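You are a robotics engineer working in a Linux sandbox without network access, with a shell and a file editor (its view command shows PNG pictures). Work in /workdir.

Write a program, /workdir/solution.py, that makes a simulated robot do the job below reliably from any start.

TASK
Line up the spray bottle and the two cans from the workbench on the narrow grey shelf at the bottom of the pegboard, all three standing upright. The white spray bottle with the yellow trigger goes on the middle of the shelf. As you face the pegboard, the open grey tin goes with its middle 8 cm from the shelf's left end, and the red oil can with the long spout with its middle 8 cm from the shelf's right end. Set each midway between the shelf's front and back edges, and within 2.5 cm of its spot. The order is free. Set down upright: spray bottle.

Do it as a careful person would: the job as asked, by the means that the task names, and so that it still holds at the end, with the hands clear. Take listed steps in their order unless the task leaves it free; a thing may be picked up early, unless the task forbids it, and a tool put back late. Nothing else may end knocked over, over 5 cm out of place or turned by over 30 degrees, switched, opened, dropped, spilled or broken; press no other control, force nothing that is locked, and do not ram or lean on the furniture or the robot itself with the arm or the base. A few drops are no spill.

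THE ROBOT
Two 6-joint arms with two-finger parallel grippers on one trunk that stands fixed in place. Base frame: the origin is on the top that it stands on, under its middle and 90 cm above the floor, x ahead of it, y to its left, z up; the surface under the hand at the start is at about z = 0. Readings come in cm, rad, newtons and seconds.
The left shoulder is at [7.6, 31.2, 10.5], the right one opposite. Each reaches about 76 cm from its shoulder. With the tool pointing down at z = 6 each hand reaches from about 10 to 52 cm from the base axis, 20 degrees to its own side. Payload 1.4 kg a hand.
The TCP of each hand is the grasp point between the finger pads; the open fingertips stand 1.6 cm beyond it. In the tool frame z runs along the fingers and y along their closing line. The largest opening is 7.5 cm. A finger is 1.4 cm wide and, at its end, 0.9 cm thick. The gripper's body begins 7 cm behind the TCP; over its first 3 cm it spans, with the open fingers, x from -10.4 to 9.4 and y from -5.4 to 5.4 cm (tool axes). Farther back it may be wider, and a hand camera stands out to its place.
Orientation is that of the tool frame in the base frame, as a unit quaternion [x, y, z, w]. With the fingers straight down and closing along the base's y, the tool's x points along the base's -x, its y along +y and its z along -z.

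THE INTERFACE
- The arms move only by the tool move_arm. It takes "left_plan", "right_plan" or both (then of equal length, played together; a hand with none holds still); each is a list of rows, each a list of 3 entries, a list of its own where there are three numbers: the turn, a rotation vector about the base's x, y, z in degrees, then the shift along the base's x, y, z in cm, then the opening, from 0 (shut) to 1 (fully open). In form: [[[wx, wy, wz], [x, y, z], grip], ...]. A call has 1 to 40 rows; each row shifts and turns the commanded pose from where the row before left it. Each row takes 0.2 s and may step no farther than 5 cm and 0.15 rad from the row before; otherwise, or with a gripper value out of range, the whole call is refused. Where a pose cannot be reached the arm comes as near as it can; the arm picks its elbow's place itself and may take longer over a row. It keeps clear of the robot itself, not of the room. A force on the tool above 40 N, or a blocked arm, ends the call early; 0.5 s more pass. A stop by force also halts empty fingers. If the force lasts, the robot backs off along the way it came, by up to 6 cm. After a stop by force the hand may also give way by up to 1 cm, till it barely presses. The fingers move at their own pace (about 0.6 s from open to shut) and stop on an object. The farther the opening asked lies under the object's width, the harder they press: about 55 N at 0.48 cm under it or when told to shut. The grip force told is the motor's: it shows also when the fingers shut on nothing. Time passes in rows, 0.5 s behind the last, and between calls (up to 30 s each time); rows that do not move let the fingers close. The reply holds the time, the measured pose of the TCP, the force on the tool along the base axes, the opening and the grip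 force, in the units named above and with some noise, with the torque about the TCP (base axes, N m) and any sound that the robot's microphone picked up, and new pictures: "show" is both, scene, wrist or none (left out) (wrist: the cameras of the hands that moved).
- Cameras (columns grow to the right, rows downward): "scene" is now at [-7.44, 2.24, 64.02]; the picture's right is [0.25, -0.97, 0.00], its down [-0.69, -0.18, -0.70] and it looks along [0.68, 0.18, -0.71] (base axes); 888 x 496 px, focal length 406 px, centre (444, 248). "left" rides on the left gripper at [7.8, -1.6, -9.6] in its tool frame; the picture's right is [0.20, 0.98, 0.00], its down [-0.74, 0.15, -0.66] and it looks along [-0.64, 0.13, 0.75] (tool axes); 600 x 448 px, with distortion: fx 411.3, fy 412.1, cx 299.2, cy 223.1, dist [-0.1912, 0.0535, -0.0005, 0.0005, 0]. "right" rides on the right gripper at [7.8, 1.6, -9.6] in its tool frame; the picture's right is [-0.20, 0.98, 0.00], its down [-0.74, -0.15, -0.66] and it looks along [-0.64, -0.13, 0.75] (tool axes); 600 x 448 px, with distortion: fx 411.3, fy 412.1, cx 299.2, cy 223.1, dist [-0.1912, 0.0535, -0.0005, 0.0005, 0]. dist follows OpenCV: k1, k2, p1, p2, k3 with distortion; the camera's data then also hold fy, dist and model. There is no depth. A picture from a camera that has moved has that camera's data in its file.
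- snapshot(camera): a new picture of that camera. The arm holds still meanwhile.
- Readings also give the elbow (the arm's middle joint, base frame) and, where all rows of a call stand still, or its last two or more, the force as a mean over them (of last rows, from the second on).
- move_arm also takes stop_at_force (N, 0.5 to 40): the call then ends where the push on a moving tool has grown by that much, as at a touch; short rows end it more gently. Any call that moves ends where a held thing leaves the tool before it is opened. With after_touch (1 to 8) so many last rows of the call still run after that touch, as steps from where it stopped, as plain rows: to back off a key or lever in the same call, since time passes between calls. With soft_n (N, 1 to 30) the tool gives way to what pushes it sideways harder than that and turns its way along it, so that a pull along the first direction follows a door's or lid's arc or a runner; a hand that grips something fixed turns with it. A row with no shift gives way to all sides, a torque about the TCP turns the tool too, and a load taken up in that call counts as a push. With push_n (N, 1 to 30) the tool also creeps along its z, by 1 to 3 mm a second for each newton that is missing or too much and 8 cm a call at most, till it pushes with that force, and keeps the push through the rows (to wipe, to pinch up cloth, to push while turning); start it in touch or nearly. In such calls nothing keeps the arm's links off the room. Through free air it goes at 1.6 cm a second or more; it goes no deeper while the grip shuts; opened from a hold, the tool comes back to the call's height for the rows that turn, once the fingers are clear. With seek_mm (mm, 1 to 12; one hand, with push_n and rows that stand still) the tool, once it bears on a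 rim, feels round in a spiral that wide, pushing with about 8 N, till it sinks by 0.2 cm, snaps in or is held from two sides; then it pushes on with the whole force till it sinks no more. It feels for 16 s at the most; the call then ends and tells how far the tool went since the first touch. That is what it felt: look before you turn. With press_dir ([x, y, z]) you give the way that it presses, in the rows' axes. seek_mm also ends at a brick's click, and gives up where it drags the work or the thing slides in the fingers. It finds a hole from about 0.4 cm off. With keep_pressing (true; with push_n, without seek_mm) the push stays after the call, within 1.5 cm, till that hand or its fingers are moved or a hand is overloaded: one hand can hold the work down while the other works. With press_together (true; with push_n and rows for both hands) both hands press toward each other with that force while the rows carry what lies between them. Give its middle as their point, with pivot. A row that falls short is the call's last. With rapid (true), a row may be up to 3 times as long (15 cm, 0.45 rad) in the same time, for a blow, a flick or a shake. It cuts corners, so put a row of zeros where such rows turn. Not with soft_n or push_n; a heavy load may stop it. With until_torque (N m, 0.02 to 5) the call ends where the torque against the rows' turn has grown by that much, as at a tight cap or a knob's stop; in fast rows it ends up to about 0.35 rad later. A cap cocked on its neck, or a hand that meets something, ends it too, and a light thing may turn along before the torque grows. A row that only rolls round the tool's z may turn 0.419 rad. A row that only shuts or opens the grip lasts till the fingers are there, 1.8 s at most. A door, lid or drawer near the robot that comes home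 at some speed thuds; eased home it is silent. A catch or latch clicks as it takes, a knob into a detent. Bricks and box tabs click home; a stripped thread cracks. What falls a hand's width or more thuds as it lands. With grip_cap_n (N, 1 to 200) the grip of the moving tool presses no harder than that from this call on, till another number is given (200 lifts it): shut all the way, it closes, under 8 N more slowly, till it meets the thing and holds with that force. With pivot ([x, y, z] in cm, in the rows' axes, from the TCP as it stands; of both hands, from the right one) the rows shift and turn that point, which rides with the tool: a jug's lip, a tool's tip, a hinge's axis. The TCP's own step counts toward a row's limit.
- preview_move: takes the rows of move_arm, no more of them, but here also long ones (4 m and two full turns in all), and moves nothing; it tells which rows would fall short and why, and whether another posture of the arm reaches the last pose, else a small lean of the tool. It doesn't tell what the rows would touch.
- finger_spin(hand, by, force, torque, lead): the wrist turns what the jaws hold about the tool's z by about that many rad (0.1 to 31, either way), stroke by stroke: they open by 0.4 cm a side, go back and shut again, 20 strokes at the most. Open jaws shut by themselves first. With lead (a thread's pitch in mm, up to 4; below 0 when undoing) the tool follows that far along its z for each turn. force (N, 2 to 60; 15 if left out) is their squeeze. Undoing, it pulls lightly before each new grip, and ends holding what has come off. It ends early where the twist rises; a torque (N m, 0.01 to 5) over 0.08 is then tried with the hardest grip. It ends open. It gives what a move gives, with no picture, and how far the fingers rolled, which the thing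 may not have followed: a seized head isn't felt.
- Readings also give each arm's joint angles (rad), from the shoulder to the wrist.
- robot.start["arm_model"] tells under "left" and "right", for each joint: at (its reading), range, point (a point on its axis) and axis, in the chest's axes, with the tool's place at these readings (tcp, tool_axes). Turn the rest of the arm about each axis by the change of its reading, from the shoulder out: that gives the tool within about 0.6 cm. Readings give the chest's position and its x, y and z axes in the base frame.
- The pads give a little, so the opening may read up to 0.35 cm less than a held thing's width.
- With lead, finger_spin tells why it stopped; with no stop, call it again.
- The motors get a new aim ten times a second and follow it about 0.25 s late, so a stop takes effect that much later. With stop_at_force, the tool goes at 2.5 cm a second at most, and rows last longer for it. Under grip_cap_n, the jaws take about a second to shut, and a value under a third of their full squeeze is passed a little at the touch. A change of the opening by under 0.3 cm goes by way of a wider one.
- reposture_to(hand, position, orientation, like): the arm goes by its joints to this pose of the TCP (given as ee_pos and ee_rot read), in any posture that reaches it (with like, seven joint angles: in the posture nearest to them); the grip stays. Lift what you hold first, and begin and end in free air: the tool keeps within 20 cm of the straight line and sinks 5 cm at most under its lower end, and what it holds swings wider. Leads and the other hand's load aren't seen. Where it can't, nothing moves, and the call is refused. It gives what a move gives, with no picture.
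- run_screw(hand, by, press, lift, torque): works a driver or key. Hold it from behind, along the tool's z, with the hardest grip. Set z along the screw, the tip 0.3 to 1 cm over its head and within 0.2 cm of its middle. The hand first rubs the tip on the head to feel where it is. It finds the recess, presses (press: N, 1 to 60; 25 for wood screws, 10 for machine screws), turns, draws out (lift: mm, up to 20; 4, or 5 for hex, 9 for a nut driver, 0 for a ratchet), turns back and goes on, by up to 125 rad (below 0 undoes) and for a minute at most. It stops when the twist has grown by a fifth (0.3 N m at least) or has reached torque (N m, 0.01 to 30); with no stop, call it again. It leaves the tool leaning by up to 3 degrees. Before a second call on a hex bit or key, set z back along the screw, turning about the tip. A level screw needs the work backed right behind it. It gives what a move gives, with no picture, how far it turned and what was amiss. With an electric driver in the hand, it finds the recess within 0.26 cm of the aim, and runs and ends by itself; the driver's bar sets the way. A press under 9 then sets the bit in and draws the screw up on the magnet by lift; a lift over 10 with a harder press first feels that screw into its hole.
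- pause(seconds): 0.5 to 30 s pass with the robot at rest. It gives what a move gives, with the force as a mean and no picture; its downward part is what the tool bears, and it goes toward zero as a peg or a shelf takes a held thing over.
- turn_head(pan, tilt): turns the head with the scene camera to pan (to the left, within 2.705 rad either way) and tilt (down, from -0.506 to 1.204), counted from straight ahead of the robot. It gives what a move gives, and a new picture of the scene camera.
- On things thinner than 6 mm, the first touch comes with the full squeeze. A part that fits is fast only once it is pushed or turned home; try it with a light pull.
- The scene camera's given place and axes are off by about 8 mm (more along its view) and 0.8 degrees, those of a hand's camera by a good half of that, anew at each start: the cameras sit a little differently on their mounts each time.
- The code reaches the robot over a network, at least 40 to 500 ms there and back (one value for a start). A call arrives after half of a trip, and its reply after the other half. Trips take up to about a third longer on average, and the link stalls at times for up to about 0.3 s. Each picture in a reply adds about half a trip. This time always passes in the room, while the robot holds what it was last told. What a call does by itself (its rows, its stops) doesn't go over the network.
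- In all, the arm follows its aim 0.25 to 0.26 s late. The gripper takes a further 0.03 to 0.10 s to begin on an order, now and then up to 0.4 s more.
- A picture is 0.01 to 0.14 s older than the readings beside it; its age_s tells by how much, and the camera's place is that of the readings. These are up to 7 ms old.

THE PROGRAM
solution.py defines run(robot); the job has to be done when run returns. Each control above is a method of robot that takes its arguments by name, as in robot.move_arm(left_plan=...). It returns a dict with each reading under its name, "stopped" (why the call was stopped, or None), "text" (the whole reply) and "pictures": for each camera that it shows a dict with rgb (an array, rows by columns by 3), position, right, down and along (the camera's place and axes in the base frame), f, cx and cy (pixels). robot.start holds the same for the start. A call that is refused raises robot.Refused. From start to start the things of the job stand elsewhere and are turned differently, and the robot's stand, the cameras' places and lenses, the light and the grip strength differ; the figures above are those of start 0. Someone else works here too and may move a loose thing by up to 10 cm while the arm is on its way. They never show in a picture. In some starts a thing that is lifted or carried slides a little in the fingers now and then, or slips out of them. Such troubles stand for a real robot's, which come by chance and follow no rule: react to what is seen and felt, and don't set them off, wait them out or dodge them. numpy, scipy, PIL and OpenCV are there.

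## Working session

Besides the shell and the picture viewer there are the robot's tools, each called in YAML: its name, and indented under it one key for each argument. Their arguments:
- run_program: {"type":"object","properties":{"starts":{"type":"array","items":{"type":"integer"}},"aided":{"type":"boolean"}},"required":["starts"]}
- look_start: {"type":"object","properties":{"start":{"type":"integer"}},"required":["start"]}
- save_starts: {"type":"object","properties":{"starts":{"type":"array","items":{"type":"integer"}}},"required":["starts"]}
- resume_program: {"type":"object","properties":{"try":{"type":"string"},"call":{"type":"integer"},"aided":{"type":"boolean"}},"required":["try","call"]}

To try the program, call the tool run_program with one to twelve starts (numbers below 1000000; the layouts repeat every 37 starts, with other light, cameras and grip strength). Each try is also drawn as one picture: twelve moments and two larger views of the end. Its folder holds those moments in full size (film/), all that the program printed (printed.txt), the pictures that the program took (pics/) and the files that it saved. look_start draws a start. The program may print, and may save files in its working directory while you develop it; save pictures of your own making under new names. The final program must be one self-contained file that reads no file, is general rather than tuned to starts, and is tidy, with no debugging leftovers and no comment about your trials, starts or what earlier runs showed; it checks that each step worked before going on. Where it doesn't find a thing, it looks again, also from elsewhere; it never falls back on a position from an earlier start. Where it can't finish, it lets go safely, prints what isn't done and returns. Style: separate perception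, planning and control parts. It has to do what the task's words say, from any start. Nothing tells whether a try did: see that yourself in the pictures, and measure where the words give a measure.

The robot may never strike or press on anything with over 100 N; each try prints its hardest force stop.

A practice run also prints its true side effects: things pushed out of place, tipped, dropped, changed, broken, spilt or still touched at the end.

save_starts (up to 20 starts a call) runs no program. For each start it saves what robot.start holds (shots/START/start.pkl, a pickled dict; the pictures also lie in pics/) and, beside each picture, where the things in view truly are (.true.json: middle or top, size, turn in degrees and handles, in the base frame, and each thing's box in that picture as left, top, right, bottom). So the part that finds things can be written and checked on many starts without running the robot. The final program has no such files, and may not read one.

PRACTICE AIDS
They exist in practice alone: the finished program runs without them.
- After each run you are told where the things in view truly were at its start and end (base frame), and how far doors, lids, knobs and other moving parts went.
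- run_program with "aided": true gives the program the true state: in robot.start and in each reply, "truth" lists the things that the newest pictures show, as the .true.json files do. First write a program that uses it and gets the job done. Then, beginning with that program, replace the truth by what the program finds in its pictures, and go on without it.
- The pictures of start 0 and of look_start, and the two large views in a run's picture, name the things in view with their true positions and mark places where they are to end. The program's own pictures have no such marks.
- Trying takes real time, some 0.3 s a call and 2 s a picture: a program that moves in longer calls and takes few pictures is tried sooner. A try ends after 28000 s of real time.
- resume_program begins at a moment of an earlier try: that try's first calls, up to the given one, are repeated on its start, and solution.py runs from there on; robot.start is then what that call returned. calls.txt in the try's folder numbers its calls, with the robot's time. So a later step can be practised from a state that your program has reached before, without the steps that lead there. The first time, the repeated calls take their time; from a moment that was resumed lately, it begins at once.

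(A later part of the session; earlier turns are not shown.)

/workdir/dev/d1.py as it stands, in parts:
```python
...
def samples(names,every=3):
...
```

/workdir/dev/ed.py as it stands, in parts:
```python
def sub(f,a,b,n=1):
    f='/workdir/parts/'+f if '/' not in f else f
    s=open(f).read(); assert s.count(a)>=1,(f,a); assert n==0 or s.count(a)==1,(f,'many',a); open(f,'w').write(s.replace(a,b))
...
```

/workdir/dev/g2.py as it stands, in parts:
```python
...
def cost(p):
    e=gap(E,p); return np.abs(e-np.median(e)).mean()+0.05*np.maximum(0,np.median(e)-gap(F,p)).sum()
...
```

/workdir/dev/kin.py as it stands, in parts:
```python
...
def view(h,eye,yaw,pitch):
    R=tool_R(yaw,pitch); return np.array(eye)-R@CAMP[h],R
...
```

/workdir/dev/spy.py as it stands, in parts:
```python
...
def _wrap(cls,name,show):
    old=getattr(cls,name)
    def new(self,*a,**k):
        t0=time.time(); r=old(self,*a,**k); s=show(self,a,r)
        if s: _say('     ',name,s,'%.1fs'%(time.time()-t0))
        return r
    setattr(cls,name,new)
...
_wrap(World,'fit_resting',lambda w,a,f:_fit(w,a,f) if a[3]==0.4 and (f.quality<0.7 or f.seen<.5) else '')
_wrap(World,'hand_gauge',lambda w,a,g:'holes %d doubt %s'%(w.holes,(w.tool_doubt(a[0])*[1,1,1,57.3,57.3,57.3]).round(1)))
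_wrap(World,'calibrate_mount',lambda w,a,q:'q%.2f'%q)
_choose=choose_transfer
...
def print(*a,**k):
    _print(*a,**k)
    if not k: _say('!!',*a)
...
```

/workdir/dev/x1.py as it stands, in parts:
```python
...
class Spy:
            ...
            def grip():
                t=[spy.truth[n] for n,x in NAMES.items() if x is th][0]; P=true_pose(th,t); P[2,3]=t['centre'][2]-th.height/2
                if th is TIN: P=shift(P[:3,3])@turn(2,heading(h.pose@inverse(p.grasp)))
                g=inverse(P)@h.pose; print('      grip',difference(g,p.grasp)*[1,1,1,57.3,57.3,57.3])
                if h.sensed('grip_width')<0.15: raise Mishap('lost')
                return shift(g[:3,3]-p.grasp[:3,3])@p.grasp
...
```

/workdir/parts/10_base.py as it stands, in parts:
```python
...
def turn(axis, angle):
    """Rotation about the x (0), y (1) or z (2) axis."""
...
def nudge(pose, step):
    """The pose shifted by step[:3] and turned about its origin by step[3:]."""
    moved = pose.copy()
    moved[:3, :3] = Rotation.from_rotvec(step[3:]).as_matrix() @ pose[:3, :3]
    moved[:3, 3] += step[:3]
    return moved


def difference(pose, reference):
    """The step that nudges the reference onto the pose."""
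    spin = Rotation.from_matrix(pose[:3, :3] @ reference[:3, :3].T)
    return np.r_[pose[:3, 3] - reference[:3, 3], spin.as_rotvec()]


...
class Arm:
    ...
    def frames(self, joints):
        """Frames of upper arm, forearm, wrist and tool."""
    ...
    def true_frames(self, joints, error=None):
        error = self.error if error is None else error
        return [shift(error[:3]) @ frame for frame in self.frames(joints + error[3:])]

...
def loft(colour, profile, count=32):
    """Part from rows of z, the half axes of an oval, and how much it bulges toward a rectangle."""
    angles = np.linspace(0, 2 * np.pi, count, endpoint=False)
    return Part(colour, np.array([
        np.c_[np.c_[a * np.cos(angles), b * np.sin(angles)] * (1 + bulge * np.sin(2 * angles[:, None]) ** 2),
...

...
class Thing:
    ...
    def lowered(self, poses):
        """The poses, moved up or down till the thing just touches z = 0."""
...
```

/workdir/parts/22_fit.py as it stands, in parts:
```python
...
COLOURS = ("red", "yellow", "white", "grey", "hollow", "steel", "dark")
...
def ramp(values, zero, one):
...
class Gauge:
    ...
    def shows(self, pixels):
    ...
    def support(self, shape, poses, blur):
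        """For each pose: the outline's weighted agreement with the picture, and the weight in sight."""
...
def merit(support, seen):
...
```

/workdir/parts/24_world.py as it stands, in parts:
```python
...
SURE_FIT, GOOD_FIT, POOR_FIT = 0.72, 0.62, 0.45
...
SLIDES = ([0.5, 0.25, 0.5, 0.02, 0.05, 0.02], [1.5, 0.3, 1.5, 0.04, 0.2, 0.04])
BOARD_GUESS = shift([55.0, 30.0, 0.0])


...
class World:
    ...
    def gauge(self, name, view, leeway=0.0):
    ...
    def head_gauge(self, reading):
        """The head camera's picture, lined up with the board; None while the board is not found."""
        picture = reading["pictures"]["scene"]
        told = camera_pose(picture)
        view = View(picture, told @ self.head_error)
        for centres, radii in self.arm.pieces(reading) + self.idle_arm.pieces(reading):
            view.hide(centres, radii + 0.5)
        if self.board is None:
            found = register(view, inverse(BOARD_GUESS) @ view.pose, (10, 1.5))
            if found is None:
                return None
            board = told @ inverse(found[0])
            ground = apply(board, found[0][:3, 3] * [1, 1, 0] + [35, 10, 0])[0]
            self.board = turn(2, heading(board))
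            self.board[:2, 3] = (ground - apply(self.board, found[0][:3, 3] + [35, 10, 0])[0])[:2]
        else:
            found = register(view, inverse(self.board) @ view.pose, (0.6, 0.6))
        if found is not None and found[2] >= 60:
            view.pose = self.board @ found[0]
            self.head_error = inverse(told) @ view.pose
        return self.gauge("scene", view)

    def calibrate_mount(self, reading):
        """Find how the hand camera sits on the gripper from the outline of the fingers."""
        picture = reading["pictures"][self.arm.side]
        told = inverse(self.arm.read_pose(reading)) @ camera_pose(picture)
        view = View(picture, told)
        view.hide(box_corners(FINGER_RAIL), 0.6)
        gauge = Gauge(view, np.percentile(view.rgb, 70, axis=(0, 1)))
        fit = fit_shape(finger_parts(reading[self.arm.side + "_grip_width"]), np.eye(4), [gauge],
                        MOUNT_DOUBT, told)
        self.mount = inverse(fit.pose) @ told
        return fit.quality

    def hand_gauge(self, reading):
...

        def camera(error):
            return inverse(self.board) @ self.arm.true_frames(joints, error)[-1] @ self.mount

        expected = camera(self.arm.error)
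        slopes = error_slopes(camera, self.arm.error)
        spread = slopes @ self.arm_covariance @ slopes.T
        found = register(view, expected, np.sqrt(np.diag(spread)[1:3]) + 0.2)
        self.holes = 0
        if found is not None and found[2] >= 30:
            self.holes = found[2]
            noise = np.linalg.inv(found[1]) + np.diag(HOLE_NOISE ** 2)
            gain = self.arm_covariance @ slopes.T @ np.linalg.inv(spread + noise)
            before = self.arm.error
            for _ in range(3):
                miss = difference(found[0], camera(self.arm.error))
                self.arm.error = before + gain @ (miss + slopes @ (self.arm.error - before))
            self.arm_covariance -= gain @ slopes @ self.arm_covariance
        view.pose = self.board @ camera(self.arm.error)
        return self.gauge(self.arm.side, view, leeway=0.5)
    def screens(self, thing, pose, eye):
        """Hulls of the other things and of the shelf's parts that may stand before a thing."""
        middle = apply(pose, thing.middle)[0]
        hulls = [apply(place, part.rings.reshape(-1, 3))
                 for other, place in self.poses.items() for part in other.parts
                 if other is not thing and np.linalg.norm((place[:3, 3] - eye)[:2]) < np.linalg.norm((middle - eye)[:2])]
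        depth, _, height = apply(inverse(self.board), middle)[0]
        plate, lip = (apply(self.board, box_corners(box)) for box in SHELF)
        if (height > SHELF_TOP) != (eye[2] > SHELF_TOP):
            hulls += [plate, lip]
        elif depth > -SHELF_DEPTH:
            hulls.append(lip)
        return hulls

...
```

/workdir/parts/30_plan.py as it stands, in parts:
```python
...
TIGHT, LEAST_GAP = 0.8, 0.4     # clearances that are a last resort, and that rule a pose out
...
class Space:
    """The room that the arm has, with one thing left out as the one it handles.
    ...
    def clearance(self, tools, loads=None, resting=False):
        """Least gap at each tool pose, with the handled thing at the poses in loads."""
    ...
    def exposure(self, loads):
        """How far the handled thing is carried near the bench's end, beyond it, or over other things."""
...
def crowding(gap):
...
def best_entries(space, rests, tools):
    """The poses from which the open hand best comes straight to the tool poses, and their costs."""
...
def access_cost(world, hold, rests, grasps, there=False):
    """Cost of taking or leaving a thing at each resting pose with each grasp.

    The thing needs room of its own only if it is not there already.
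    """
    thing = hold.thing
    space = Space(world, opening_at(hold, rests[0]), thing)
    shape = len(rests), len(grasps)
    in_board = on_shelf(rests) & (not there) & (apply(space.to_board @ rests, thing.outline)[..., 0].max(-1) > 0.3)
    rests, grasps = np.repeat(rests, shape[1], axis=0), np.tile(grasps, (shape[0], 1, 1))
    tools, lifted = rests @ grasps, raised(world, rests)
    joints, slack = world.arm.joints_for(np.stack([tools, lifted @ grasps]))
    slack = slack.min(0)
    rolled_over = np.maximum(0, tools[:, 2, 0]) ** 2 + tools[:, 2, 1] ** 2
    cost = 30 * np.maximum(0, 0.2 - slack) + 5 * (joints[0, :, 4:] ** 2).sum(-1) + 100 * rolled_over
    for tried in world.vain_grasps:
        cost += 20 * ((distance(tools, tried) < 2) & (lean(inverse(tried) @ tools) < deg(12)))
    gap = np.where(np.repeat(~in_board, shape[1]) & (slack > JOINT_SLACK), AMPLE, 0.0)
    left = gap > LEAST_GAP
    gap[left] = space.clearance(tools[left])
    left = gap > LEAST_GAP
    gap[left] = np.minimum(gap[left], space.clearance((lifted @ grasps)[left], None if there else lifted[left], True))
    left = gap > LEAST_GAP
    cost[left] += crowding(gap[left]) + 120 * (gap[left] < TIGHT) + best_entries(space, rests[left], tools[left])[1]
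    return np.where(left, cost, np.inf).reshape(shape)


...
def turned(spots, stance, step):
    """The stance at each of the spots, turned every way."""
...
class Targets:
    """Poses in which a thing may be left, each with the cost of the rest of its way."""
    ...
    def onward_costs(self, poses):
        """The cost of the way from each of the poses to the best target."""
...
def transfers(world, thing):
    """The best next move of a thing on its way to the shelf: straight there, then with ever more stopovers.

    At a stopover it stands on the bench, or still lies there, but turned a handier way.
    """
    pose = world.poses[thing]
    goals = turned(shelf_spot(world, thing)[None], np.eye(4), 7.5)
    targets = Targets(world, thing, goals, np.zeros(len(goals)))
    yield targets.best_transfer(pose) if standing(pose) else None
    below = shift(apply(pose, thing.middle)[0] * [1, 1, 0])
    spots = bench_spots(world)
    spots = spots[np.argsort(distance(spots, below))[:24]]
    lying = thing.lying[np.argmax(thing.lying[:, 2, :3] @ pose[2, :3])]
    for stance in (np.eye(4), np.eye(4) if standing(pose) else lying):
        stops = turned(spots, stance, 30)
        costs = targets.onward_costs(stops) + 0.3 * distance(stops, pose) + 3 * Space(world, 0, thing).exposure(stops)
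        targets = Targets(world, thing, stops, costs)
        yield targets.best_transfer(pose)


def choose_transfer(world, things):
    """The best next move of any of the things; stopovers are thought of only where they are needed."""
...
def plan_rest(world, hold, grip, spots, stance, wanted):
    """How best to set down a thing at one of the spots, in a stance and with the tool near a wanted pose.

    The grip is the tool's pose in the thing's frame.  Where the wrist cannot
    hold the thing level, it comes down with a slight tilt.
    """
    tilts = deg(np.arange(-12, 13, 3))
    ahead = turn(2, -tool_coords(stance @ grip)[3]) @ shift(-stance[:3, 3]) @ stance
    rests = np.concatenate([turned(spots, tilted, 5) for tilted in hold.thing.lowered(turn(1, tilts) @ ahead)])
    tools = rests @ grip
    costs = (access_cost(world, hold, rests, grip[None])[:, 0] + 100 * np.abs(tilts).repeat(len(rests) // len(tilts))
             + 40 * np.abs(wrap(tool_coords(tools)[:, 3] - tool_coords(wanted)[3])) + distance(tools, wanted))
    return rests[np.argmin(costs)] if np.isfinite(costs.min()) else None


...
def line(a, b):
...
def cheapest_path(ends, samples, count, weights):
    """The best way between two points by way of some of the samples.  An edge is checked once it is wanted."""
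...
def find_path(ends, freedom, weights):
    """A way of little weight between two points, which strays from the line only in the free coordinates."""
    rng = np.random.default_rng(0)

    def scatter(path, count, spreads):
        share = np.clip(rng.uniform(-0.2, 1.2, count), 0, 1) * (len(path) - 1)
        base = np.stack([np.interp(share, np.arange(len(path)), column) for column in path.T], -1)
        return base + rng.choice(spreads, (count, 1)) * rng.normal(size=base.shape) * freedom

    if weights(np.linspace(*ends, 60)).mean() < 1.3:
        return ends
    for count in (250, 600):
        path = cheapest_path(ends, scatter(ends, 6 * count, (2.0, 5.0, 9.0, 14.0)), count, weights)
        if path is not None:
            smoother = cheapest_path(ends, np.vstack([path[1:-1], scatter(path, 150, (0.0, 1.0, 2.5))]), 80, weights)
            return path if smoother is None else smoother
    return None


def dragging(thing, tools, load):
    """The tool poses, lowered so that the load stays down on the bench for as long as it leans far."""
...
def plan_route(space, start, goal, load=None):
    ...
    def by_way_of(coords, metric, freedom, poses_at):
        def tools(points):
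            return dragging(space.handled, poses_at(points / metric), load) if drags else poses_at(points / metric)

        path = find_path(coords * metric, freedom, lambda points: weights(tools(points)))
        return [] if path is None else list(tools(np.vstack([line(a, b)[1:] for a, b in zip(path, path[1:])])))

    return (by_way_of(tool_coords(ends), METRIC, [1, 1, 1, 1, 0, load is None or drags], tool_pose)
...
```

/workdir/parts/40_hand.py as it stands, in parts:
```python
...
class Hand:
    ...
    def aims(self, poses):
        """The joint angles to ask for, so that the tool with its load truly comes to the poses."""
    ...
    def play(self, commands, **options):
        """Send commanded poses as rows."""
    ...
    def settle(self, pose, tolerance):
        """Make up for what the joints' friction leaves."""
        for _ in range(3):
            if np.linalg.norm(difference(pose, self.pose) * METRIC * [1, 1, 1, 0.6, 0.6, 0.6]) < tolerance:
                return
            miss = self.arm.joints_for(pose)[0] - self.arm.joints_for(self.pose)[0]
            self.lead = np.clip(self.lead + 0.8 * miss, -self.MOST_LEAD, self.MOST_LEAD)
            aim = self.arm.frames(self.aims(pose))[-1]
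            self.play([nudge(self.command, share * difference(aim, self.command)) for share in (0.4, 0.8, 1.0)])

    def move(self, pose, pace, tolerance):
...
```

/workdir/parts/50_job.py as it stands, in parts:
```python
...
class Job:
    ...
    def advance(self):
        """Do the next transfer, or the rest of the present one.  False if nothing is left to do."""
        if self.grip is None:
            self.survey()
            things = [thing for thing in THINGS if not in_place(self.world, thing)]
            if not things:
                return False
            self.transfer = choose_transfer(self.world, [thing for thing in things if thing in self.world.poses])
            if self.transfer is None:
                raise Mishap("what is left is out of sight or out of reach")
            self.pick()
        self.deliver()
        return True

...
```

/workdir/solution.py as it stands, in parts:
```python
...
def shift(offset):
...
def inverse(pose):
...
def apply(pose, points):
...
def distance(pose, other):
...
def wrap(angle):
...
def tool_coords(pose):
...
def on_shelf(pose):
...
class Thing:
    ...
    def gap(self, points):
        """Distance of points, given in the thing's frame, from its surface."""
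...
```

```bash
cd /workdir; cat parts/20_see.py parts/22_fit.py
```

```text
# =============================================================================
# Perception
# =============================================================================

DIRECTIONS = unit(np.array([d for d in itertools.product((-1, 0, 1), repeat=3) if any(d)], float))


def camera_pose(picture):
    axes = np.array([picture["right"], picture["down"], picture["along"]], float).T
    return rigid(Rotation.from_matrix(axes), picture["position"])


def sample(image, pixels):
    """Interpolated values of an image at an array of pixels."""
    flat = pixels.reshape(-1, 2).astype(np.float32)
    padded = np.resize(flat, (len(flat) // 1024 + 1, 1024, 2))
    values = cv2.remap(image, padded, None, cv2.INTER_LINEAR, borderMode=cv2.BORDER_REPLICATE)
    return values.reshape((-1,) + image.shape[2:])[:len(flat)].reshape(pixels.shape[:-1] + image.shape[2:])


class View:
    """A picture with the pose of its camera and a mask of what the robot leaves free."""

    def __init__(self, picture, pose):
        self.pose = pose
        self.rgb = np.asarray(picture["rgb"], np.float32)
        self.focal = np.array([picture["f"], picture.get("fy", picture["f"])], float)
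        self.centre = np.array([picture["cx"], picture["cy"]], float)
        self.distortion = np.array(picture.get("dist", [0] * 5), float)
        self.free = np.zeros(self.rgb.shape[:2], np.float32)
        self.free[2:-2, 2:-2] = 1
        self.shade = np.log(cv2.GaussianBlur(self.rgb.mean(2), (0, 0), 0.7) + 8)

    def project(self, points, pose=None):
        local = apply(inverse(self.pose if pose is None else pose), points)
        depth = np.maximum(local[..., 2], 0.2 * np.hypot(local[..., 0], local[..., 1]) + 1e-6)
        x, y = local[..., 0] / depth, local[..., 1] / depth
        if self.distortion.any():
            k1, k2, p1, p2, k3 = self.distortion
            r2 = x * x + y * y
            gain = 1 + r2 * (k1 + r2 * (k2 + r2 * k3)) + 2 * p1 * y + 2 * p2 * x
            x, y = x * gain + p2 * r2, y * gain + p1 * r2
        return np.stack([x, y], -1) * self.focal + self.centre

    def rays(self, pixels):
        """Directions through the pixels, in the camera's frame."""
        flat = cv2.undistortPointsIter(((pixels - self.centre) / self.focal).reshape(-1, 1, 2), np.eye(3),
                                       self.distortion, None, None, (cv2.TERM_CRITERIA_COUNT, 20, 0))
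        return np.c_[flat[:, 0], np.ones(len(flat))]

    def hide(self, centres, radii, free=None):
        """Take the hull of some spheres out of the free mask, or out of a copy of it."""
        points = (centres[:, None] + np.reshape(radii, (-1, 1, 1)) * DIRECTIONS).reshape(-1, 3)
        local = apply(inverse(self.pose), points)
        pixels = self.project(points[local[:, 2] > 0.45 * np.hypot(local[:, 0], local[:, 1])])
        if len(pixels):
            hull = cv2.convexHull(np.rint(pixels).astype(np.int32))
            cv2.fillConvexPoly(self.free if free is None else free, hull, 0)

    def shows(self, pixels):
        return sample(self.free, pixels) > 0.99


# ---- The pegboard's holes ------------------------------------------------------

def on_board(flat):
    return np.insert(np.asarray(flat, float), 0, 0, axis=-1)


def hit_board(rays, camera):
    """Where rays of a camera, posed in the board frame, meet the board's face."""
    rays = rays @ camera[:3, :3].T
    return camera[1:3, 3] - rays[:, 1:] * camera[0, 3] / rays[:, :1]


def find_holes(view, camera, half_width):
    """Pixels and places of the dark dots on the picture, flattened onto the board's face."""
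    scale = 6.0
    places = np.stack(np.meshgrid(np.arange(-half_width, half_width, 1 / scale), np.arange(10, 82, 1 / scale)), -1)
    pixels = view.project(on_board(places), camera)
    shade = sample(view.shade, pixels)
    smooth = cv2.GaussianBlur(shade, (0, 0), 1.5)
    rows, columns = np.nonzero(((smooth == cv2.erode(smooth, np.ones((7, 7)))) & view.shows(pixels))[7:-7, 7:-7])
    rows, columns = rows[:, None] + 7, columns[:, None] + 7
    angles = np.linspace(0, 2 * np.pi, 12, endpoint=False)
    around = rows + np.rint(6.5 * np.sin(angles)).astype(int), columns + np.rint(6.5 * np.cos(angles)).astype(int)
    ring = smooth[around]
    dot = ((ring.min(1) - smooth[rows, columns][:, 0] > 0.04) & (np.ptp(ring, axis=1) < 0.2)
           & view.shows(pixels[around]).all(1))
    down, across = np.mgrid[-4:5, -4:5].reshape(2, -1)
    patch = rows[dot] + down, columns[dot] + across
    weights = np.clip(np.median(ring[dot], axis=1, keepdims=True) - shade[patch] - 0.02, 1e-6, None)
    return (weights[..., None] * places[patch]).sum(1) / weights.sum(1, keepdims=True)


def number_holes(places):
    """The largest patch of dots that lie a pitch apart: their indices, and columns and rows."""
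    tree, links = cKDTree(places), [[] for _ in places]
    for step in np.eye(2, dtype=int):
        misses, others = tree.query(places + HOLE_PITCH * step)
        for k in np.flatnonzero(misses < 0.7):
            links[k].append((others[k], step))
            links[others[k]].append((k, -step))
    left, best = set(range(len(places))), {}
    while len(left) > len(best):
        queue = [left.pop()]
        patch = {queue[0]: np.zeros(2, int)}
        for k in queue:
            for other, step in links[k]:
                if other not in patch:
                    patch[other] = patch[k] + step
                    queue.append(other)
        left -= set(patch)
        best = max(best, patch, key=len)
    return list(best), np.array(list(best.values()))


def hole_place(columns, rows):
    return FIRST_HOLE + HOLE_PITCH * np.stack([columns, rows], -1)


def probe_holes(view, camera, columns, rows):
    """How clearly a dark dot shows at places of the grid, from 0 to 1, and whether they are in sight."""
    probes = np.array([[0, 0], [0.9, 0], [-0.9, 0], [0, 0.9], [0, -0.9]])
    pixels = view.project(on_board(hole_place(columns, rows)[..., None, :] + probes), camera)
    shade = sample(view.shade, pixels)
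    depth = np.sort(shade[..., 1:] - shade[..., :1], axis=-1)[..., 1]
    return np.clip(depth / 0.12, 0, 1), view.shows(pixels).all(-1)


def edge_evidence(view, camera, offsets):
    """Log odds that the board's outline fits the picture if the camera is shifted by whole holes."""
    across, up = reach = np.abs(offsets).max(0)
    dots, seen = probe_holes(view, camera, *np.mgrid[-across:HOLE_COLUMNS + across, -up:HOLE_ROWS + up])
    votes = seen * (3 * dots - 1.2)
    return np.array([votes[column:column + HOLE_COLUMNS, row:row + HOLE_ROWS].sum()
                     for column, row in reach - offsets])


def register(view, camera, doubt):
    """Correct a camera's pose in the board frame by the holes that it sees.

    Doubt is how far off it may be along the board, in y and z.  Gives the pose
    and its information matrix, or None if too few holes show.
    """
    places = find_holes(view, camera, 45 + 2 * doubt[0])
    if len(places) < 10:
        return None
    used, numbers = number_holes(places)
    if len(used) < 8 or np.ptp(numbers, axis=0).min() < 1:
        return None
    rays = view.rays(view.project(on_board(places), camera))
    numbers = numbers + np.rint(np.median((places[used] - FIRST_HOLE) / HOLE_PITCH - numbers, axis=0))
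    step, leeway = np.zeros(6), np.array([10, 10, 10, 0.1, 0.1, 0.1])

    def misfit(step):
        misses = hit_board(rays[used], nudge(camera, step)) - FIRST_HOLE - HOLE_PITCH * numbers
        return np.r_[misses.ravel() / 0.07, step / leeway]

    for _ in range(3):
        fit = least_squares(misfit, step, loss="soft_l1", x_scale=leeway)
        step = fit.x
        counted = (hit_board(rays, nudge(camera, step)) - FIRST_HOLE) / HOLE_PITCH
        used = np.flatnonzero(HOLE_PITCH * np.linalg.norm(counted - np.rint(counted), axis=1) < 0.3)
        numbers = np.rint(counted[used])
    if len(used) < max(8, 0.5 * len(places)):
        return None
    reach = np.ceil(3 * np.asarray(doubt) / HOLE_PITCH + np.abs(step[1:3]) / HOLE_PITCH).astype(int)
    offsets = np.mgrid[-reach[0]:reach[0] + 1, -reach[1]:reach[1] + 1].reshape(2, -1).T
    surprise = 0.5 * (((step[1:3] + HOLE_PITCH * offsets) / doubt) ** 2).sum(1)
    best = offsets[np.argmax(edge_evidence(view, nudge(camera, step), offsets) - surprise)]
    step[1:3] += HOLE_PITCH * best
    return nudge(camera, step), fit.jac.T @ fit.jac, len(used)


# ---- Outlines ------------------------------------------------------------------

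COLOURS = ("red", "yellow", "white", "grey", "hollow", "steel", "dark")
Outline = namedtuple("Outline", "points normals depths colours weights length")
Fit = namedtuple("Fit", "pose quality seen")
NO_FIT = Fit(np.eye(4), 0.0, 0.0)


def ramp(values, zero, one):
    return np.clip((values - zero) / (one - zero), 0, 1)


def board_white(view, camera):
    """The colour of the board beside the holes that show, for a camera posed in the board frame."""
    columns, rows = np.mgrid[1:HOLE_COLUMNS - 2, 5:HOLE_ROWS - 2]
    dots, seen = probe_holes(view, camera, columns, rows)
    pixels = view.project(on_board(hole_place(columns + 0.5, rows + 0.5)), camera)
    values = sample(view.rgb, pixels)[seen & (dots > 0.7) & view.shows(pixels)]
    values = values[values.max(1) < 254]
    if len(values) < 30:
        return None
    bright = values.mean(1)
    return np.median(values[bright >= np.percentile(bright, 40)], axis=0)


def colour_likeness(rgb, white, leeway):
    """How much each pixel looks like each of the COLOURS, from 0 to 1, with some leeway for the light."""
    red, green, blue = np.moveaxis(np.log((rgb + 8) / (white + 8)), -1, 0)
    light, warm, yellow = (red + green + blue) / 3, red - green, green - blue
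    tint = np.abs(warm + yellow - 0.03) - 0.15 * leeway
    neutral, dim = ramp(tint, 0.24, 0.12), ramp(light - leeway, -0.05, -0.35)
    return np.stack([ramp(warm - yellow + 0.2 * leeway, 0.1, 0.4), ramp(yellow - warm + 0.3 * leeway, 0.2, 0.5),
                     neutral * ramp(light + leeway, -0.9, -0.4), neutral * dim * ramp(light, -1.9, -1.4),
                     neutral * dim, ramp(tint, 0.4, 0.2), ramp(light, -0.5, -0.9)], -1)


def outline(parts, pose, view, count=120):
    """Points of a shape, in its own frame, that lie on the borders of its colours in a view."""
    eye = apply(inverse(pose), view.pose[:3, 3])[0]
    parts = [part for part in parts if len(part.rings) > 1 or part.rings[0, 0, 2] < eye[2]]
    parts.sort(key=lambda part: -np.linalg.norm(part.rings.mean((0, 1)) - eye))
    corners = [part.rings.reshape(-1, 3) for part in parts]
    ahead = unit(sum(unit(points - eye).mean(0) for points in corners))
    right = unit(np.cross(ahead, [0.01, 0.02, 1]))
    axes = np.c_[right, np.cross(ahead, right), ahead]

    def flatten(points):
        local = (points - eye) @ axes
        return (local[:, :2] / np.maximum(local[:, 2:], 0.2 * np.linalg.norm(local, axis=1, keepdims=True))
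                ).astype(np.float32)

    # Paint the parts from back to front, as seen by a camera that faces the shape.
    rims = [points[cv2.convexHull(flatten(points), returnPoints=False)[:, 0]] for points in corners]
    hulls = [flatten(rim) for rim in rims]
    low, zoom = np.vstack(hulls).min(0), 480 / np.ptp(np.vstack(hulls), axis=0).max()
    canvas = np.full((500, 500), -1, np.int8)
    for part, hull in zip(parts, hulls):
        cv2.fillConvexPoly(canvas, np.rint(((hull - low) * zoom + 10) * 8).astype(np.int32),
                           COLOURS.index(part.colour), shift=3)
    spacing = sum(cv2.arcLength(hull, True) for hull in hulls) / (6 * count)
    rows = []
    for part, rim, hull in zip(parts, rims, hulls):
        sides, colour = np.roll(hull, -1, axis=0) - hull, COLOURS.index(part.colour)
        way = np.r_[0, np.cumsum(np.linalg.norm(sides, axis=1))]
        stops = np.arange(min(spacing, way[-1]) / 2, way[-1], spacing)
        side = np.searchsorted(way, stops) - 1
        along = (np.roll(rim, -1, axis=0) - rim)[side]
        points = rim[side] + ((stops - way[side]) / np.diff(way)[side])[:, None] * along
        spots, outward = (flatten(points) - low) * zoom + 10, unit(sides[side][:, ::-1] * [1, -1])
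        inside, outside = (canvas[tuple(np.rint(spots + step * outward).astype(int).clip(0, 499).T[::-1])]
                           for step in (-1.0, 3.0))
        depth = view.focal[0] * min(cv2.minAreaRect(hull)[1]) / 2
        rows.append(np.c_[points, along, np.tile([depth, colour], (len(points), 1))]
                    [(inside == colour) & (outside != colour)])
    rows = np.vstack(rows)

    # Keep an even sample of those in and around the picture.
    pixels = view.project(apply(pose, rows[:, :3]))
    near = np.flatnonzero((np.abs(pixels - view.centre) < view.centre + 40).all(1))
    kept = near[::max(1, len(near) // count)] if len(near) else np.arange(1)
    weights = np.where(rows[:, 7] < 2, 2.0, 1.0)
    share = weights[near].sum() / weights.sum()
    rows, pixels, weights = rows[kept], pixels[kept], weights[kept]
    along = view.project(apply(pose, rows[:, :3] + 0.01 * rows[:, 3:6])) - pixels
    return Outline(rows[:, :3], unit(along[:, ::-1] * [1, -1]), rows[:, 6], rows[:, 7].astype(int),
                   share * weights / weights.sum(), len(near) * spacing * view.focal[0])


class Gauge:
    """Measures how well outlines lie on the edges of one view."""

    def __init__(self, view, white, leeway=0.0):
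        self.view, self.white, self.leeway = view, white.astype(np.float32), leeway
        self.free, self.levels = view.free, {}

    def without(self, hulls):
        """A gauge that is blind behind the hulls of some sets of points."""
        gauge = copy.copy(self)
        gauge.free = self.free.copy()
        for points in hulls:
            self.view.hide(points, 0.25, gauge.free)
        return gauge

    def level(self, blur):
        if blur not in self.levels:
            rgb = cv2.GaussianBlur(self.view.rgb, (0, 0), 0.5 * blur)
            self.levels[blur] = rgb, colour_likeness(rgb, self.white, self.leeway)
        return self.levels[blur]

    def edges(self, shape, pixels, blur, gap):
        """Contrast across the outline at the pixels, and how well the colour inside it suits."""
        rgb, likeness = self.level(blur)
        step = np.minimum(gap, np.maximum(shape.depths, 0.6))[:, None] * shape.normals
        inside, outside = sample(rgb, pixels - step), sample(rgb, pixels + gap * shape.normals)
        change = inside - outside
        grey = change.mean(-1, keepdims=True)
        contrast = np.linalg.norm(grey + 2.5 * (change - grey), axis=-1) / self.white.mean()
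        deeper = pixels - np.minimum(blur + 1.0, shape.depths)[:, None] * shape.normals
        spots = np.rint(deeper).astype(int).clip(0, np.array(rgb.shape[1::-1]) - 1)
        return contrast, likeness[spots[..., 1], spots[..., 0], shape.colours]

    def shows(self, pixels):
        return sample(self.free, pixels) > 0.99

    def support(self, shape, poses, blur):
        """For each pose: the outline's weighted agreement with the picture, and the weight in sight."""
        pixels = self.view.project(apply(poses, shape.points))
        contrast, suits = self.edges(shape, pixels, blur, blur)
        seen = self.shows(pixels) * shape.weights
        return (seen * suits * contrast ** 2 / (contrast ** 2 + 0.012)).sum(-1), seen.sum(-1)

    def matches(self, shape, pose, reach):
        """The best edge within reach of each outline point: its pixel and how far to trust it."""
        offsets = np.arange(-reach, reach + 0.01, 0.5)
        pixels = self.view.project(apply(pose, shape.points))
        contrast, suits = self.edges(shape, pixels + offsets[:, None, None] * shape.normals, 1.2, 0.8)
        strength = contrast * (suits + 0.05)
        peak = np.argmax(strength * np.exp(-0.5 * (offsets[:, None] / reach) ** 2), axis=0)
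        near = np.abs(offsets[:, None] - offsets[peak]) <= 1.0
        mass = near * contrast ** 3 + 1e-9
        found = pixels + ((offsets[:, None] * mass).sum(0) / mass.sum(0))[:, None] * shape.normals
        best = strength[peak, np.arange(len(peak))]
        return found, self.shows(pixels) * self.shows(found) * best ** 2 / (best ** 2 + 0.005)


def merit(support, seen):
    return support - 0.4 * seen


def worth(fit):
    return merit(fit.quality * fit.seen, fit.seen)


def vary(anchor, steps):
    """Rigid motions by steps that are given in the anchor's frame."""
    motion = shift(steps[..., :3])
    motion[..., :3, :3] = Rotation.from_rotvec(steps[..., 3:]).as_matrix()
    return anchor @ motion @ inverse(anchor)


def judge(parts, pose, gauges):
    """How well a shape at a pose agrees with the views, and how much of it they show."""
    support, seen = np.sum([gauge.support(outline(parts, pose, gauge.view), pose, 1.6)
                            for gauge in gauges], axis=0)
    return Fit(pose, support / max(seen, 1e-6), seen)


def fit_shape(parts, guess, gauges, spread, anchor=None):
    """Fit a shape whose pose is known to within a spread, given in the anchor's frame."""
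    anchor, spread = guess if anchor is None else anchor, np.asarray(spread, float)
    rng = np.random.default_rng(0)
    free = np.flatnonzero(spread)
    basis = np.diag(spread)[free]

    def posed(values):
        return vary(anchor, values @ basis) @ guess

    # First close in by trying poses, on pictures that are blurred less and less.
    mean, scatter = np.zeros(len(free)), 1.4 * np.eye(len(free))
    for count in (1200, 500, 400, 300, 300):
        trials = mean + rng.normal(size=(count, len(free))) @ scatter
        poses, scores = posed(trials), -0.004 * (trials ** 2).sum(1)
        for gauge in gauges:
            shape = outline(parts, posed(mean), gauge.view, 70)
            sway = gauge.view.project(apply(poses[:40], shape.points)).std(0).mean()
            scores += merit(*gauge.support(shape, poses, next(b for b in (8, 5, 3, 1.6) if b < max(sway / 3, 2))))
        best = trials[np.argsort(-scores)[:12]]
        mean = np.average(best, axis=0, weights=np.arange(12, 0, -1) ** 2)
        scatter = np.linalg.cholesky(np.cov(best.T).reshape(scatter.shape) + 0.06 * scatter.T @ scatter).T

    # Then pull the outline onto the nearest edges.
    for reach in (4.0, 3.0, 2.5, 2.0):
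        poses = posed(mean + 0.01 * np.vstack([np.zeros(len(free)), np.eye(len(free))]))
        slopes, misses, trusts = [], [], []
        for gauge in gauges:
            shape = outline(parts, poses[0], gauge.view, 240)
            found, trust = gauge.matches(shape, poses[0], reach)
            off = ((found - gauge.view.project(apply(poses, shape.points))) * shape.normals).sum(-1)
            slopes.append((off[0] - off[1:]).T / 0.01)
            misses.append(off[0])
            # Errors of the model are shared by many points, so a view's weight is limited.
            trusts.append(trust * min(0.25, 8.0 / (trust.sum() + 1e-6)))
        slopes, misses, trusts = np.vstack(slopes), np.concatenate(misses), np.concatenate(trusts)
        step = np.zeros(len(free))
        for _ in range(5):
            weights = trusts / (1 + ((misses - slopes @ step) / (0.4 * reach)) ** 2)
            step = np.linalg.solve(slopes.T * weights @ slopes + np.eye(len(free)),
                                   slopes.T * weights @ misses - mean)
        mean = mean + step
    return judge(parts, posed(mean), gauges)


def best_turn(parts, pose, gauges):
    """The pose turned about its upright axis so that the most of the parts' outline lies on edges."""
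    def evidence(pose):
        shapes = [outline(parts, pose, gauge.view, 60) for gauge in gauges]
        return sum(np.sqrt(shape.length) * merit(*gauge.support(shape, pose, 1.6))
                   for gauge, shape in zip(gauges, shapes))

    return max(pose @ turn(2, deg(np.arange(0, 360, 6))), key=evidence)


def likely_places(parts, stances, places, gauge, count, blur=3):
    """Of all stances at all places, a few distinct poses that suit a view best."""
    tiles = np.unique(np.floor(places[:, :2] / 15), axis=0, return_inverse=True)[1].ravel()
    poses, scores = [], []
    for tile in range(tiles.max() + 1):
        here = places[tiles == tile]
        for stance in stances:
            shape = outline(parts, shift(here.mean(0)) @ stance, gauge.view, 50)
            trials = shift(here) @ stance
            score = merit(*gauge.support(shape, trials, blur))
            poses.append(trials[np.argsort(-score)[:5]])
            scores.append(-np.sort(-score)[:5])
    poses = np.concatenate(poses)[np.argsort(-np.concatenate(scores))]
    chosen = []
    while len(poses) and len(chosen) < count:
        chosen.append(poses[0])
        poses = poses[(distance(poses, poses[0]) > 3) | (np.abs(poses[:, 2, :3] - poses[0, 2, :3]).max(1) > 0.5)]
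    return chosen
```

```bash
cd /workdir; cat runs/*/log.txt | grep calibrate_mount | awk '{print $2}' | sort | uniq -c | tr '\n' ' '; echo; awk 'length>112{print FILENAME":"FNR": "length}' parts/*.py | tr '\n' ' '; python -m pyflakes solution.py 2>&1 | head; python -m pycodestyle --version; cat dev/tip.py
```

```text
      1 q0.85       1 q0.86       1 q0.87       1 q0.89       2 q0.90       5 q0.91       6 q0.92      13 q0.94      16 q0.95      12 q0.96       9 q0.97      10 q0.98       1 q0.99 
parts/20_see.py:81: 115 parts/20_see.py:85: 113 parts/20_see.py:88: 114 parts/22_fit.py:188: 114 parts/22_fit.py:241: 113 parts/24_world.py:127: 121 parts/30_plan.py:219: 115 parts/30_plan.py:232: 118 parts/30_plan.py:234: 116 parts/30_plan.py:311: 118 parts/30_plan.py:336: 117 parts/30_plan.py:438: 117 parts/30_plan.py:472: 115 parts/50_job.py:210: 113 
python3.13: No module named pyflakes

# ---- dev: lay a thing on its side first
_choose2=choose_transfer; _T={'done':False}
def choose_transfer(w,things):
    if _T.get('forgot'):
        things=[t for t in things if t is _T['th']]
        if not things and _T['th'] in w.poses: raise SystemExit
        return _choose2(w,things)
    _T['done']=True; rng=_T['rng']=np.random.default_rng(int(abs(w.poses[TIN][0,3])*1000)); th=_T['th']=THINGS[rng.choice(WHICH)]
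    for _ in range(30):
        st=np.eye(4) if th is BOTTLE else th.lying[rng.integers(len(th.lying))]; sp=bench_spots(w); stops=turned(sp,st,30); stops=stops[rng.permutation(len(stops))[:40]]
        if th is BOTTLE:
            _T['dir']=rng.choice([90,-90,90,-90,0,180]); ends=stops@turn(2,deg(_T['dir']))
            far=apply(ends,np.array([[26.,0,0],[14,0,0]])); ok=(apply(inverse(w.board),far[:,0])[:,1]<12)&(apply(inverse(w.board),far[:,0])[:,0]<-3)&(np.linalg.norm(far[:,0]-w.arm.foot,axis=1)>11)
            for o in (TIN,OIL_CAN): ok&=np.linalg.norm(far-w.poses[o][:3,3],axis=2).min(1)>13
            stops=stops[ok]
            if not len(stops): continue
        t=Targets(w,th,stops,3*Space(w,0,th).exposure(stops)+rng.uniform(0,40,len(stops))); t.holds=t.holds[:1]; p=t.best_transfer(w.poses[th])
        if p and p.cost<200: break
    _say('== transfer',p.thing.name,'cost %.0f'%p.cost,_co(w.poses[p.thing]@p.grasp),'->',_co(p.target@p.grasp)); return p
_rel=Job.release
def _release(self):
    if _T.get('forgot'): return _rel(self)
    _T['forgot']=True; th=self.transfer.thing
    if th is BOTTLE:
        P=self.world.poses[th]; F=P@turn(2,deg(_T['dir']))@shift([2.3 if _T['dir']%180 else 3.8,0,0]); T=self.hand.pose
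        try: self.hand.follow([shift([0,0,.8])@F@turn(1,deg(a))@inverse(F)@T for a in np.linspace(2,26 if _T['dir']%180 else 34,8)],0.8)
        except Mishap: pass
        self.hand.set_opening(7.5); self.grip=None; self.way_out=self.hand.pose@shift([0,0,-5])
    else: _rel(self)
    self.back_out(); del self.world.poses[th]
Job.release=_release
MOST_MISHAPS=7
_run2=run
def run(robot):
    try: _run2(robot)
    except SystemExit: pass
python3.13: No module named pycodestyle
```

```bash
cd /workdir/dev; cat > /tmp/e.py <<'EOF'
from ed import *
f='24_world.py'
sub(f,"        self.holes = 0\n","")
sub(f,"            self.holes = found[2]\n","")
sub(f,"""        self.mount = inverse(fit.pose) @ told
        return fit.quality
""","""        self.mount = inverse(fit.pose) @ told if fit.quality > GOOD_FIT else told
""")
sub(f,"BOARD_GUESS = shift([55.0, 30.0, 0.0])\n","BOARD_SEARCH = shift([55.0, 30.0, 0.0])     # the middle of where the board is looked for\n")
sub(f,"inverse(BOARD_GUESS)","inverse(BOARD_SEARCH)")
sub(f,"""        hulls = [apply(place, part.rings.reshape(-1, 3))
                 for other, place in self.poses.items() for part in other.parts
                 if other is not thing and np.linalg.norm((place[:3, 3] - eye)[:2]) < np.linalg.norm((middle - eye)[:2])]
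""","""        away = np.linalg.norm((middle - eye)[:2])
        hulls = [apply(place, part.rings.reshape(-1, 3))
                 for other, place in self.poses.items() for part in other.parts
                 if other is not thing and np.linalg.norm((place[:3, 3] - eye)[:2]) < away]
""")
f='20_see.py'
sub(f,"""    places = np.stack(np.meshgrid(np.arange(-half_width, half_width, 1 / scale), np.arange(10, 82, 1 / scale)), -1)
""","""    places = np.stack(np.meshgrid(np.arange(-half_width, half_width, cell), np.arange(10, 82, cell)), -1)
""")
sub(f,"    scale = 6.0\n","    cell = 1 / 6\n")
sub(f,"""    rows, columns = np.nonzero(((smooth == cv2.erode(smooth, np.ones((7, 7)))) & view.shows(pixels))[7:-7, 7:-7])
""","""    darkest = (smooth == cv2.erode(smooth, np.ones((7, 7)))) & view.shows(pixels)
    rows, columns = np.nonzero(darkest[7:-7, 7:-7])
""")
sub(f,"""    around = rows + np.rint(6.5 * np.sin(angles)).astype(int), columns + np.rint(6.5 * np.cos(angles)).astype(int)
""","""    around = (rows + np.rint(6.5 * np.sin(angles)).astype(int),
              columns + np.rint(6.5 * np.cos(angles)).astype(int))
""")
f='22_fit.py'
sub(f,"""            scores += merit(*gauge.support(shape, poses, next(b for b in (8, 5, 3, 1.6) if b < max(sway / 3, 2))))
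""","""            blur = next(blur for blur in (8, 5, 3, 1.6) if blur < max(sway / 3, 2))
            scores += merit(*gauge.support(shape, poses, blur))
""")
sub(f,"""        poses = poses[(distance(poses, poses[0]) > 3) | (np.abs(poses[:, 2, :3] - poses[0, 2, :3]).max(1) > 0.5)]
""","""        other_stance = np.abs(poses[:, 2, :3] - poses[0, 2, :3]).max(1) > 0.5
        poses = poses[other_stance | (distance(poses, poses[0]) > 3)]
""")
f='30_plan.py'
sub(f,"""    in_board = on_shelf(rests) & (not there) & (apply(space.to_board @ rests, thing.outline)[..., 0].max(-1) > 0.3)
""","""    depths = apply(space.to_board @ rests, thing.outline)[..., 0].max(-1)
    in_board = on_shelf(rests) & (depths > 0.3) & (not there)
""")
sub(f,"""    gap[left] = np.minimum(gap[left], space.clearance((lifted @ grasps)[left], None if there else lifted[left], True))
""","""    loads = None if there else lifted[left]
    gap[left] = np.minimum(gap[left], space.clearance((lifted @ grasps)[left], loads, resting=True))
""")
sub(f,"""    cost[left] += crowding(gap[left]) + 120 * (gap[left] < TIGHT) + best_entries(space, rests[left], tools[left])[1]
""","""    cost[left] += crowding(gap[left]) + 120 * (gap[left] < TIGHT)
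    cost[left] += best_entries(space, rests[left], tools[left])[1]
""")
sub(f,"""        costs = targets.onward_costs(stops) + 0.3 * distance(stops, pose) + 3 * Space(world, 0, thing).exposure(stops)
        targets = Targets(world, thing, stops, costs)
""","""        detours = 0.3 * distance(stops, pose) + 3 * Space(world, 0, thing).exposure(stops)
        targets = Targets(world, thing, stops, targets.onward_costs(stops) + detours)
""")
sub(f,"""    costs = (access_cost(world, hold, rests, grip[None])[:, 0] + 100 * np.abs(tilts).repeat(len(rests) // len(tilts))
             + 40 * np.abs(wrap(tool_coords(tools)[:, 3] - tool_coords(wanted)[3])) + distance(tools, wanted))
""","""    swerves = np.abs(wrap(tool_coords(tools)[:, 3] - tool_coords(wanted)[3]))
    costs = (access_cost(world, hold, rests, grip[None])[:, 0] + distance(tools, wanted)
             + 40 * swerves + 100 * np.abs(tilts).repeat(len(rests) // len(tilts)))
""")
sub(f,"""            smoother = cheapest_path(ends, np.vstack([path[1:-1], scatter(path, 150, (0.0, 1.0, 2.5))]), 80, weights)
""","""            nearby = np.vstack([path[1:-1], scatter(path, 150, (0.0, 1.0, 2.5))])
            smoother = cheapest_path(ends, nearby, 80, weights)
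""")
sub(f,"""        return [] if path is None else list(tools(np.vstack([line(a, b)[1:] for a, b in zip(path, path[1:])])))
""","""        if path is None:
            return []
        return list(tools(np.vstack([line(a, b)[1:] for a, b in zip(path, path[1:])])))
""")
f='50_job.py'
sub(f,"""            self.transfer = choose_transfer(self.world, [thing for thing in things if thing in self.world.poses])
""","""            found = [thing for thing in things if thing in self.world.poses]
            self.transfer = choose_transfer(self.world, found)
""")
f='/workdir/dev/spy.py'
sub(f,"lambda w,a,g:'holes %d doubt %s'%(w.holes,(","lambda w,a,g:'holes %d doubt %s'%(_S['holes'],(")
sub(f,"_wrap(World,'calibrate_mount',lambda w,a,q:'q%.2f'%q)","""_reg=register
def register(*a):
    r=_reg(*a); _S['holes']=0 if r is None else r[2]; return r""")
EOF
PYTHONPATH=.:$PYTHONPATH python /tmp/e.py; cd ..; awk 'length>110{print FILENAME":"FNR": "$0}' parts/*.py; ./mk.sh; python - <<'EOF'
import ast,collections,re
src=open('/workdir/solution.py').read(); t=ast.parse(src)
names=collections.Counter(re.findall(r'[A-Za-z_]\w*',src))
print([n for n,c in names.items() if c==1 and (any(isinstance(x,(ast.FunctionDef,ast.ClassDef)) and x.name==n for x in ast.walk(t)) or any(isinstance(x,ast.Name) and x.id==n and isinstance(x.ctx,ast.Store) for x in ast.walk(t)) or any(isinstance(x,ast.Attribute) and x.attr==n and isinstance(x.ctx,ast.Store) for x in ast.walk(t)))])
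for f in ast.walk(t):
    if isinstance(f,ast.FunctionDef):
        used={x.id for x in ast.walk(f) if isinstance(x,ast.Name) and isinstance(x.ctx,ast.Load)}
        st={x.id for x in ast.walk(f) if isinstance(x,ast.Name) and isinstance(x.ctx,ast.Store)}|{a.arg for a in f.args.args}
        u=st-used-{'_','self'}
        if u: print(f.name,u)
EOF
```

```text
parts/10_base.py:416:     loft("white", [(0, 3.8, 2.25, 0.08), (0.5, 4.0, 2.62, 0.08), (7.6, 4.0, 2.62, 0.08), (8.8, 3.8, 2.35, 0.08),
parts/10_base.py:421:     slab("white", [(-4.35, 20.35), (-0.9, 19.2), (3.65, 19.2), (3.0, 21.4), (2.3, 21.85), (-4.35, 22.3)], 2.3),
parts/22_fit.py:34:     return np.stack([ramp(warm - yellow + 0.2 * leeway, 0.1, 0.4), ramp(yellow - warm + 0.3 * leeway, 0.2, 0.5),
parts/30_plan.py:337:     rests = np.concatenate([turned(spots, tilted, 5) for tilted in hold.thing.lowered(turn(1, tilts) @ ahead)])
parts/30_plan.py:400:     """The best way between two points by way of some of the samples.  An edge is checked once it is wanted."""
parts/30_plan.py:477:             return dragging(space.handled, poses_at(points / metric), load) if drags else poses_at(points / metric)
parts/30_plan.py:485:             or by_way_of(arm.joints_for(ends)[0], JOINT_METRIC, 1, lambda joints: arm.true_frames(joints)[-1]))
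parts/40_hand.py:86:             self.play([nudge(self.command, share * difference(aim, self.command)) for share in (0.4, 0.8, 1.0)])
[]
hovering {'world'}
```

```bash
cd /workdir/dev; cat > /tmp/e.py <<'EOF'
from ed import *
f='10_base.py'
sub(f,"""    loft("white", [(0, 3.8, 2.25, 0.08), (0.5, 4.0, 2.62, 0.08), (7.6, 4.0, 2.62, 0.08), (8.8, 3.8, 2.35, 0.08),
                   (11.0, 2.4, 1.9, 0.04), (13.4, 1.47, 1.47, 0)]),""","""    loft("white", [(0, 3.8, 2.25, 0.08), (0.5, 4.0, 2.62, 0.08), (7.6, 4.0, 2.62, 0.08),
                   (8.8, 3.8, 2.35, 0.08), (11.0, 2.4, 1.9, 0.04), (13.4, 1.47, 1.47, 0)]),""")
sub(f,"""(3.0, 21.4), (2.3, 21.85), (-4.35, 22.3)], 2.3),""","""(3.0, 21.4), (2.3, 21.85),
                   (-4.35, 22.3)], 2.3),""")
f='22_fit.py'
sub(f,"""    return np.stack([ramp(warm - yellow + 0.2 * leeway, 0.1, 0.4), ramp(yellow - warm + 0.3 * leeway, 0.2, 0.5),
                     neutral * ramp(light + leeway, -0.9, -0.4), neutral * dim * ramp(light, -1.9, -1.4),
                     neutral * dim, ramp(tint, 0.4, 0.2), ramp(light, -0.5, -0.9)], -1)
""","""    likeness = {"red": ramp(warm - yellow + 0.2 * leeway, 0.1, 0.4),
                "yellow": ramp(yellow - warm + 0.3 * leeway, 0.2, 0.5),
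                "white": neutral * ramp(light + leeway, -0.9, -0.4),
                "grey": neutral * dim * ramp(light, -1.9, -1.4),
                "hollow": neutral * dim,
                "steel": ramp(tint, 0.4, 0.2),
                "dark": ramp(light, -0.5, -0.9)}
    return np.stack([likeness[colour] for colour in COLOURS], -1)
""")
f='30_plan.py'
sub(f,"""    rests = np.concatenate([turned(spots, tilted, 5) for tilted in hold.thing.lowered(turn(1, tilts) @ ahead)])
""","""    stances = hold.thing.lowered(turn(1, tilts) @ ahead)
    rests = np.concatenate([turned(spots, tilted, 5) for tilted in stances])
""")
sub(f,"""The best way between two points by way of some of the samples.  An edge is checked once it is wanted.""","""The best way between two points through some of the samples.  An edge is checked once it is wanted.""")
sub(f,"""            return dragging(space.handled, poses_at(points / metric), load) if drags else poses_at(points / metric)
""","""            poses = poses_at(points / metric)
            return dragging(space.handled, poses, load) if drags else poses
""")
sub(f,"""lambda joints: arm.true_frames(joints)[-1]))""","""lambda q: arm.true_frames(q)[-1]))""")
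f='40_hand.py'
sub(f,"""            aim = self.arm.frames(self.aims(pose))[-1]
            self.play([nudge(self.command, share * difference(aim, self.command)) for share in (0.4, 0.8, 1.0)])
""","""            step = difference(self.arm.frames(self.aims(pose))[-1], self.command)
            self.play([nudge(self.command, share * step) for share in (0.4, 0.8, 1.0)])
""")
EOF
PYTHONPATH=.:$PYTHONPATH python /tmp/e.py; cd ..; echo 'WHICH=[0,2]' > /tmp/cfg.py; ./mk.sh dev/spy.py dev/tip.py /tmp/cfg.py
```

```text
(no output)
```

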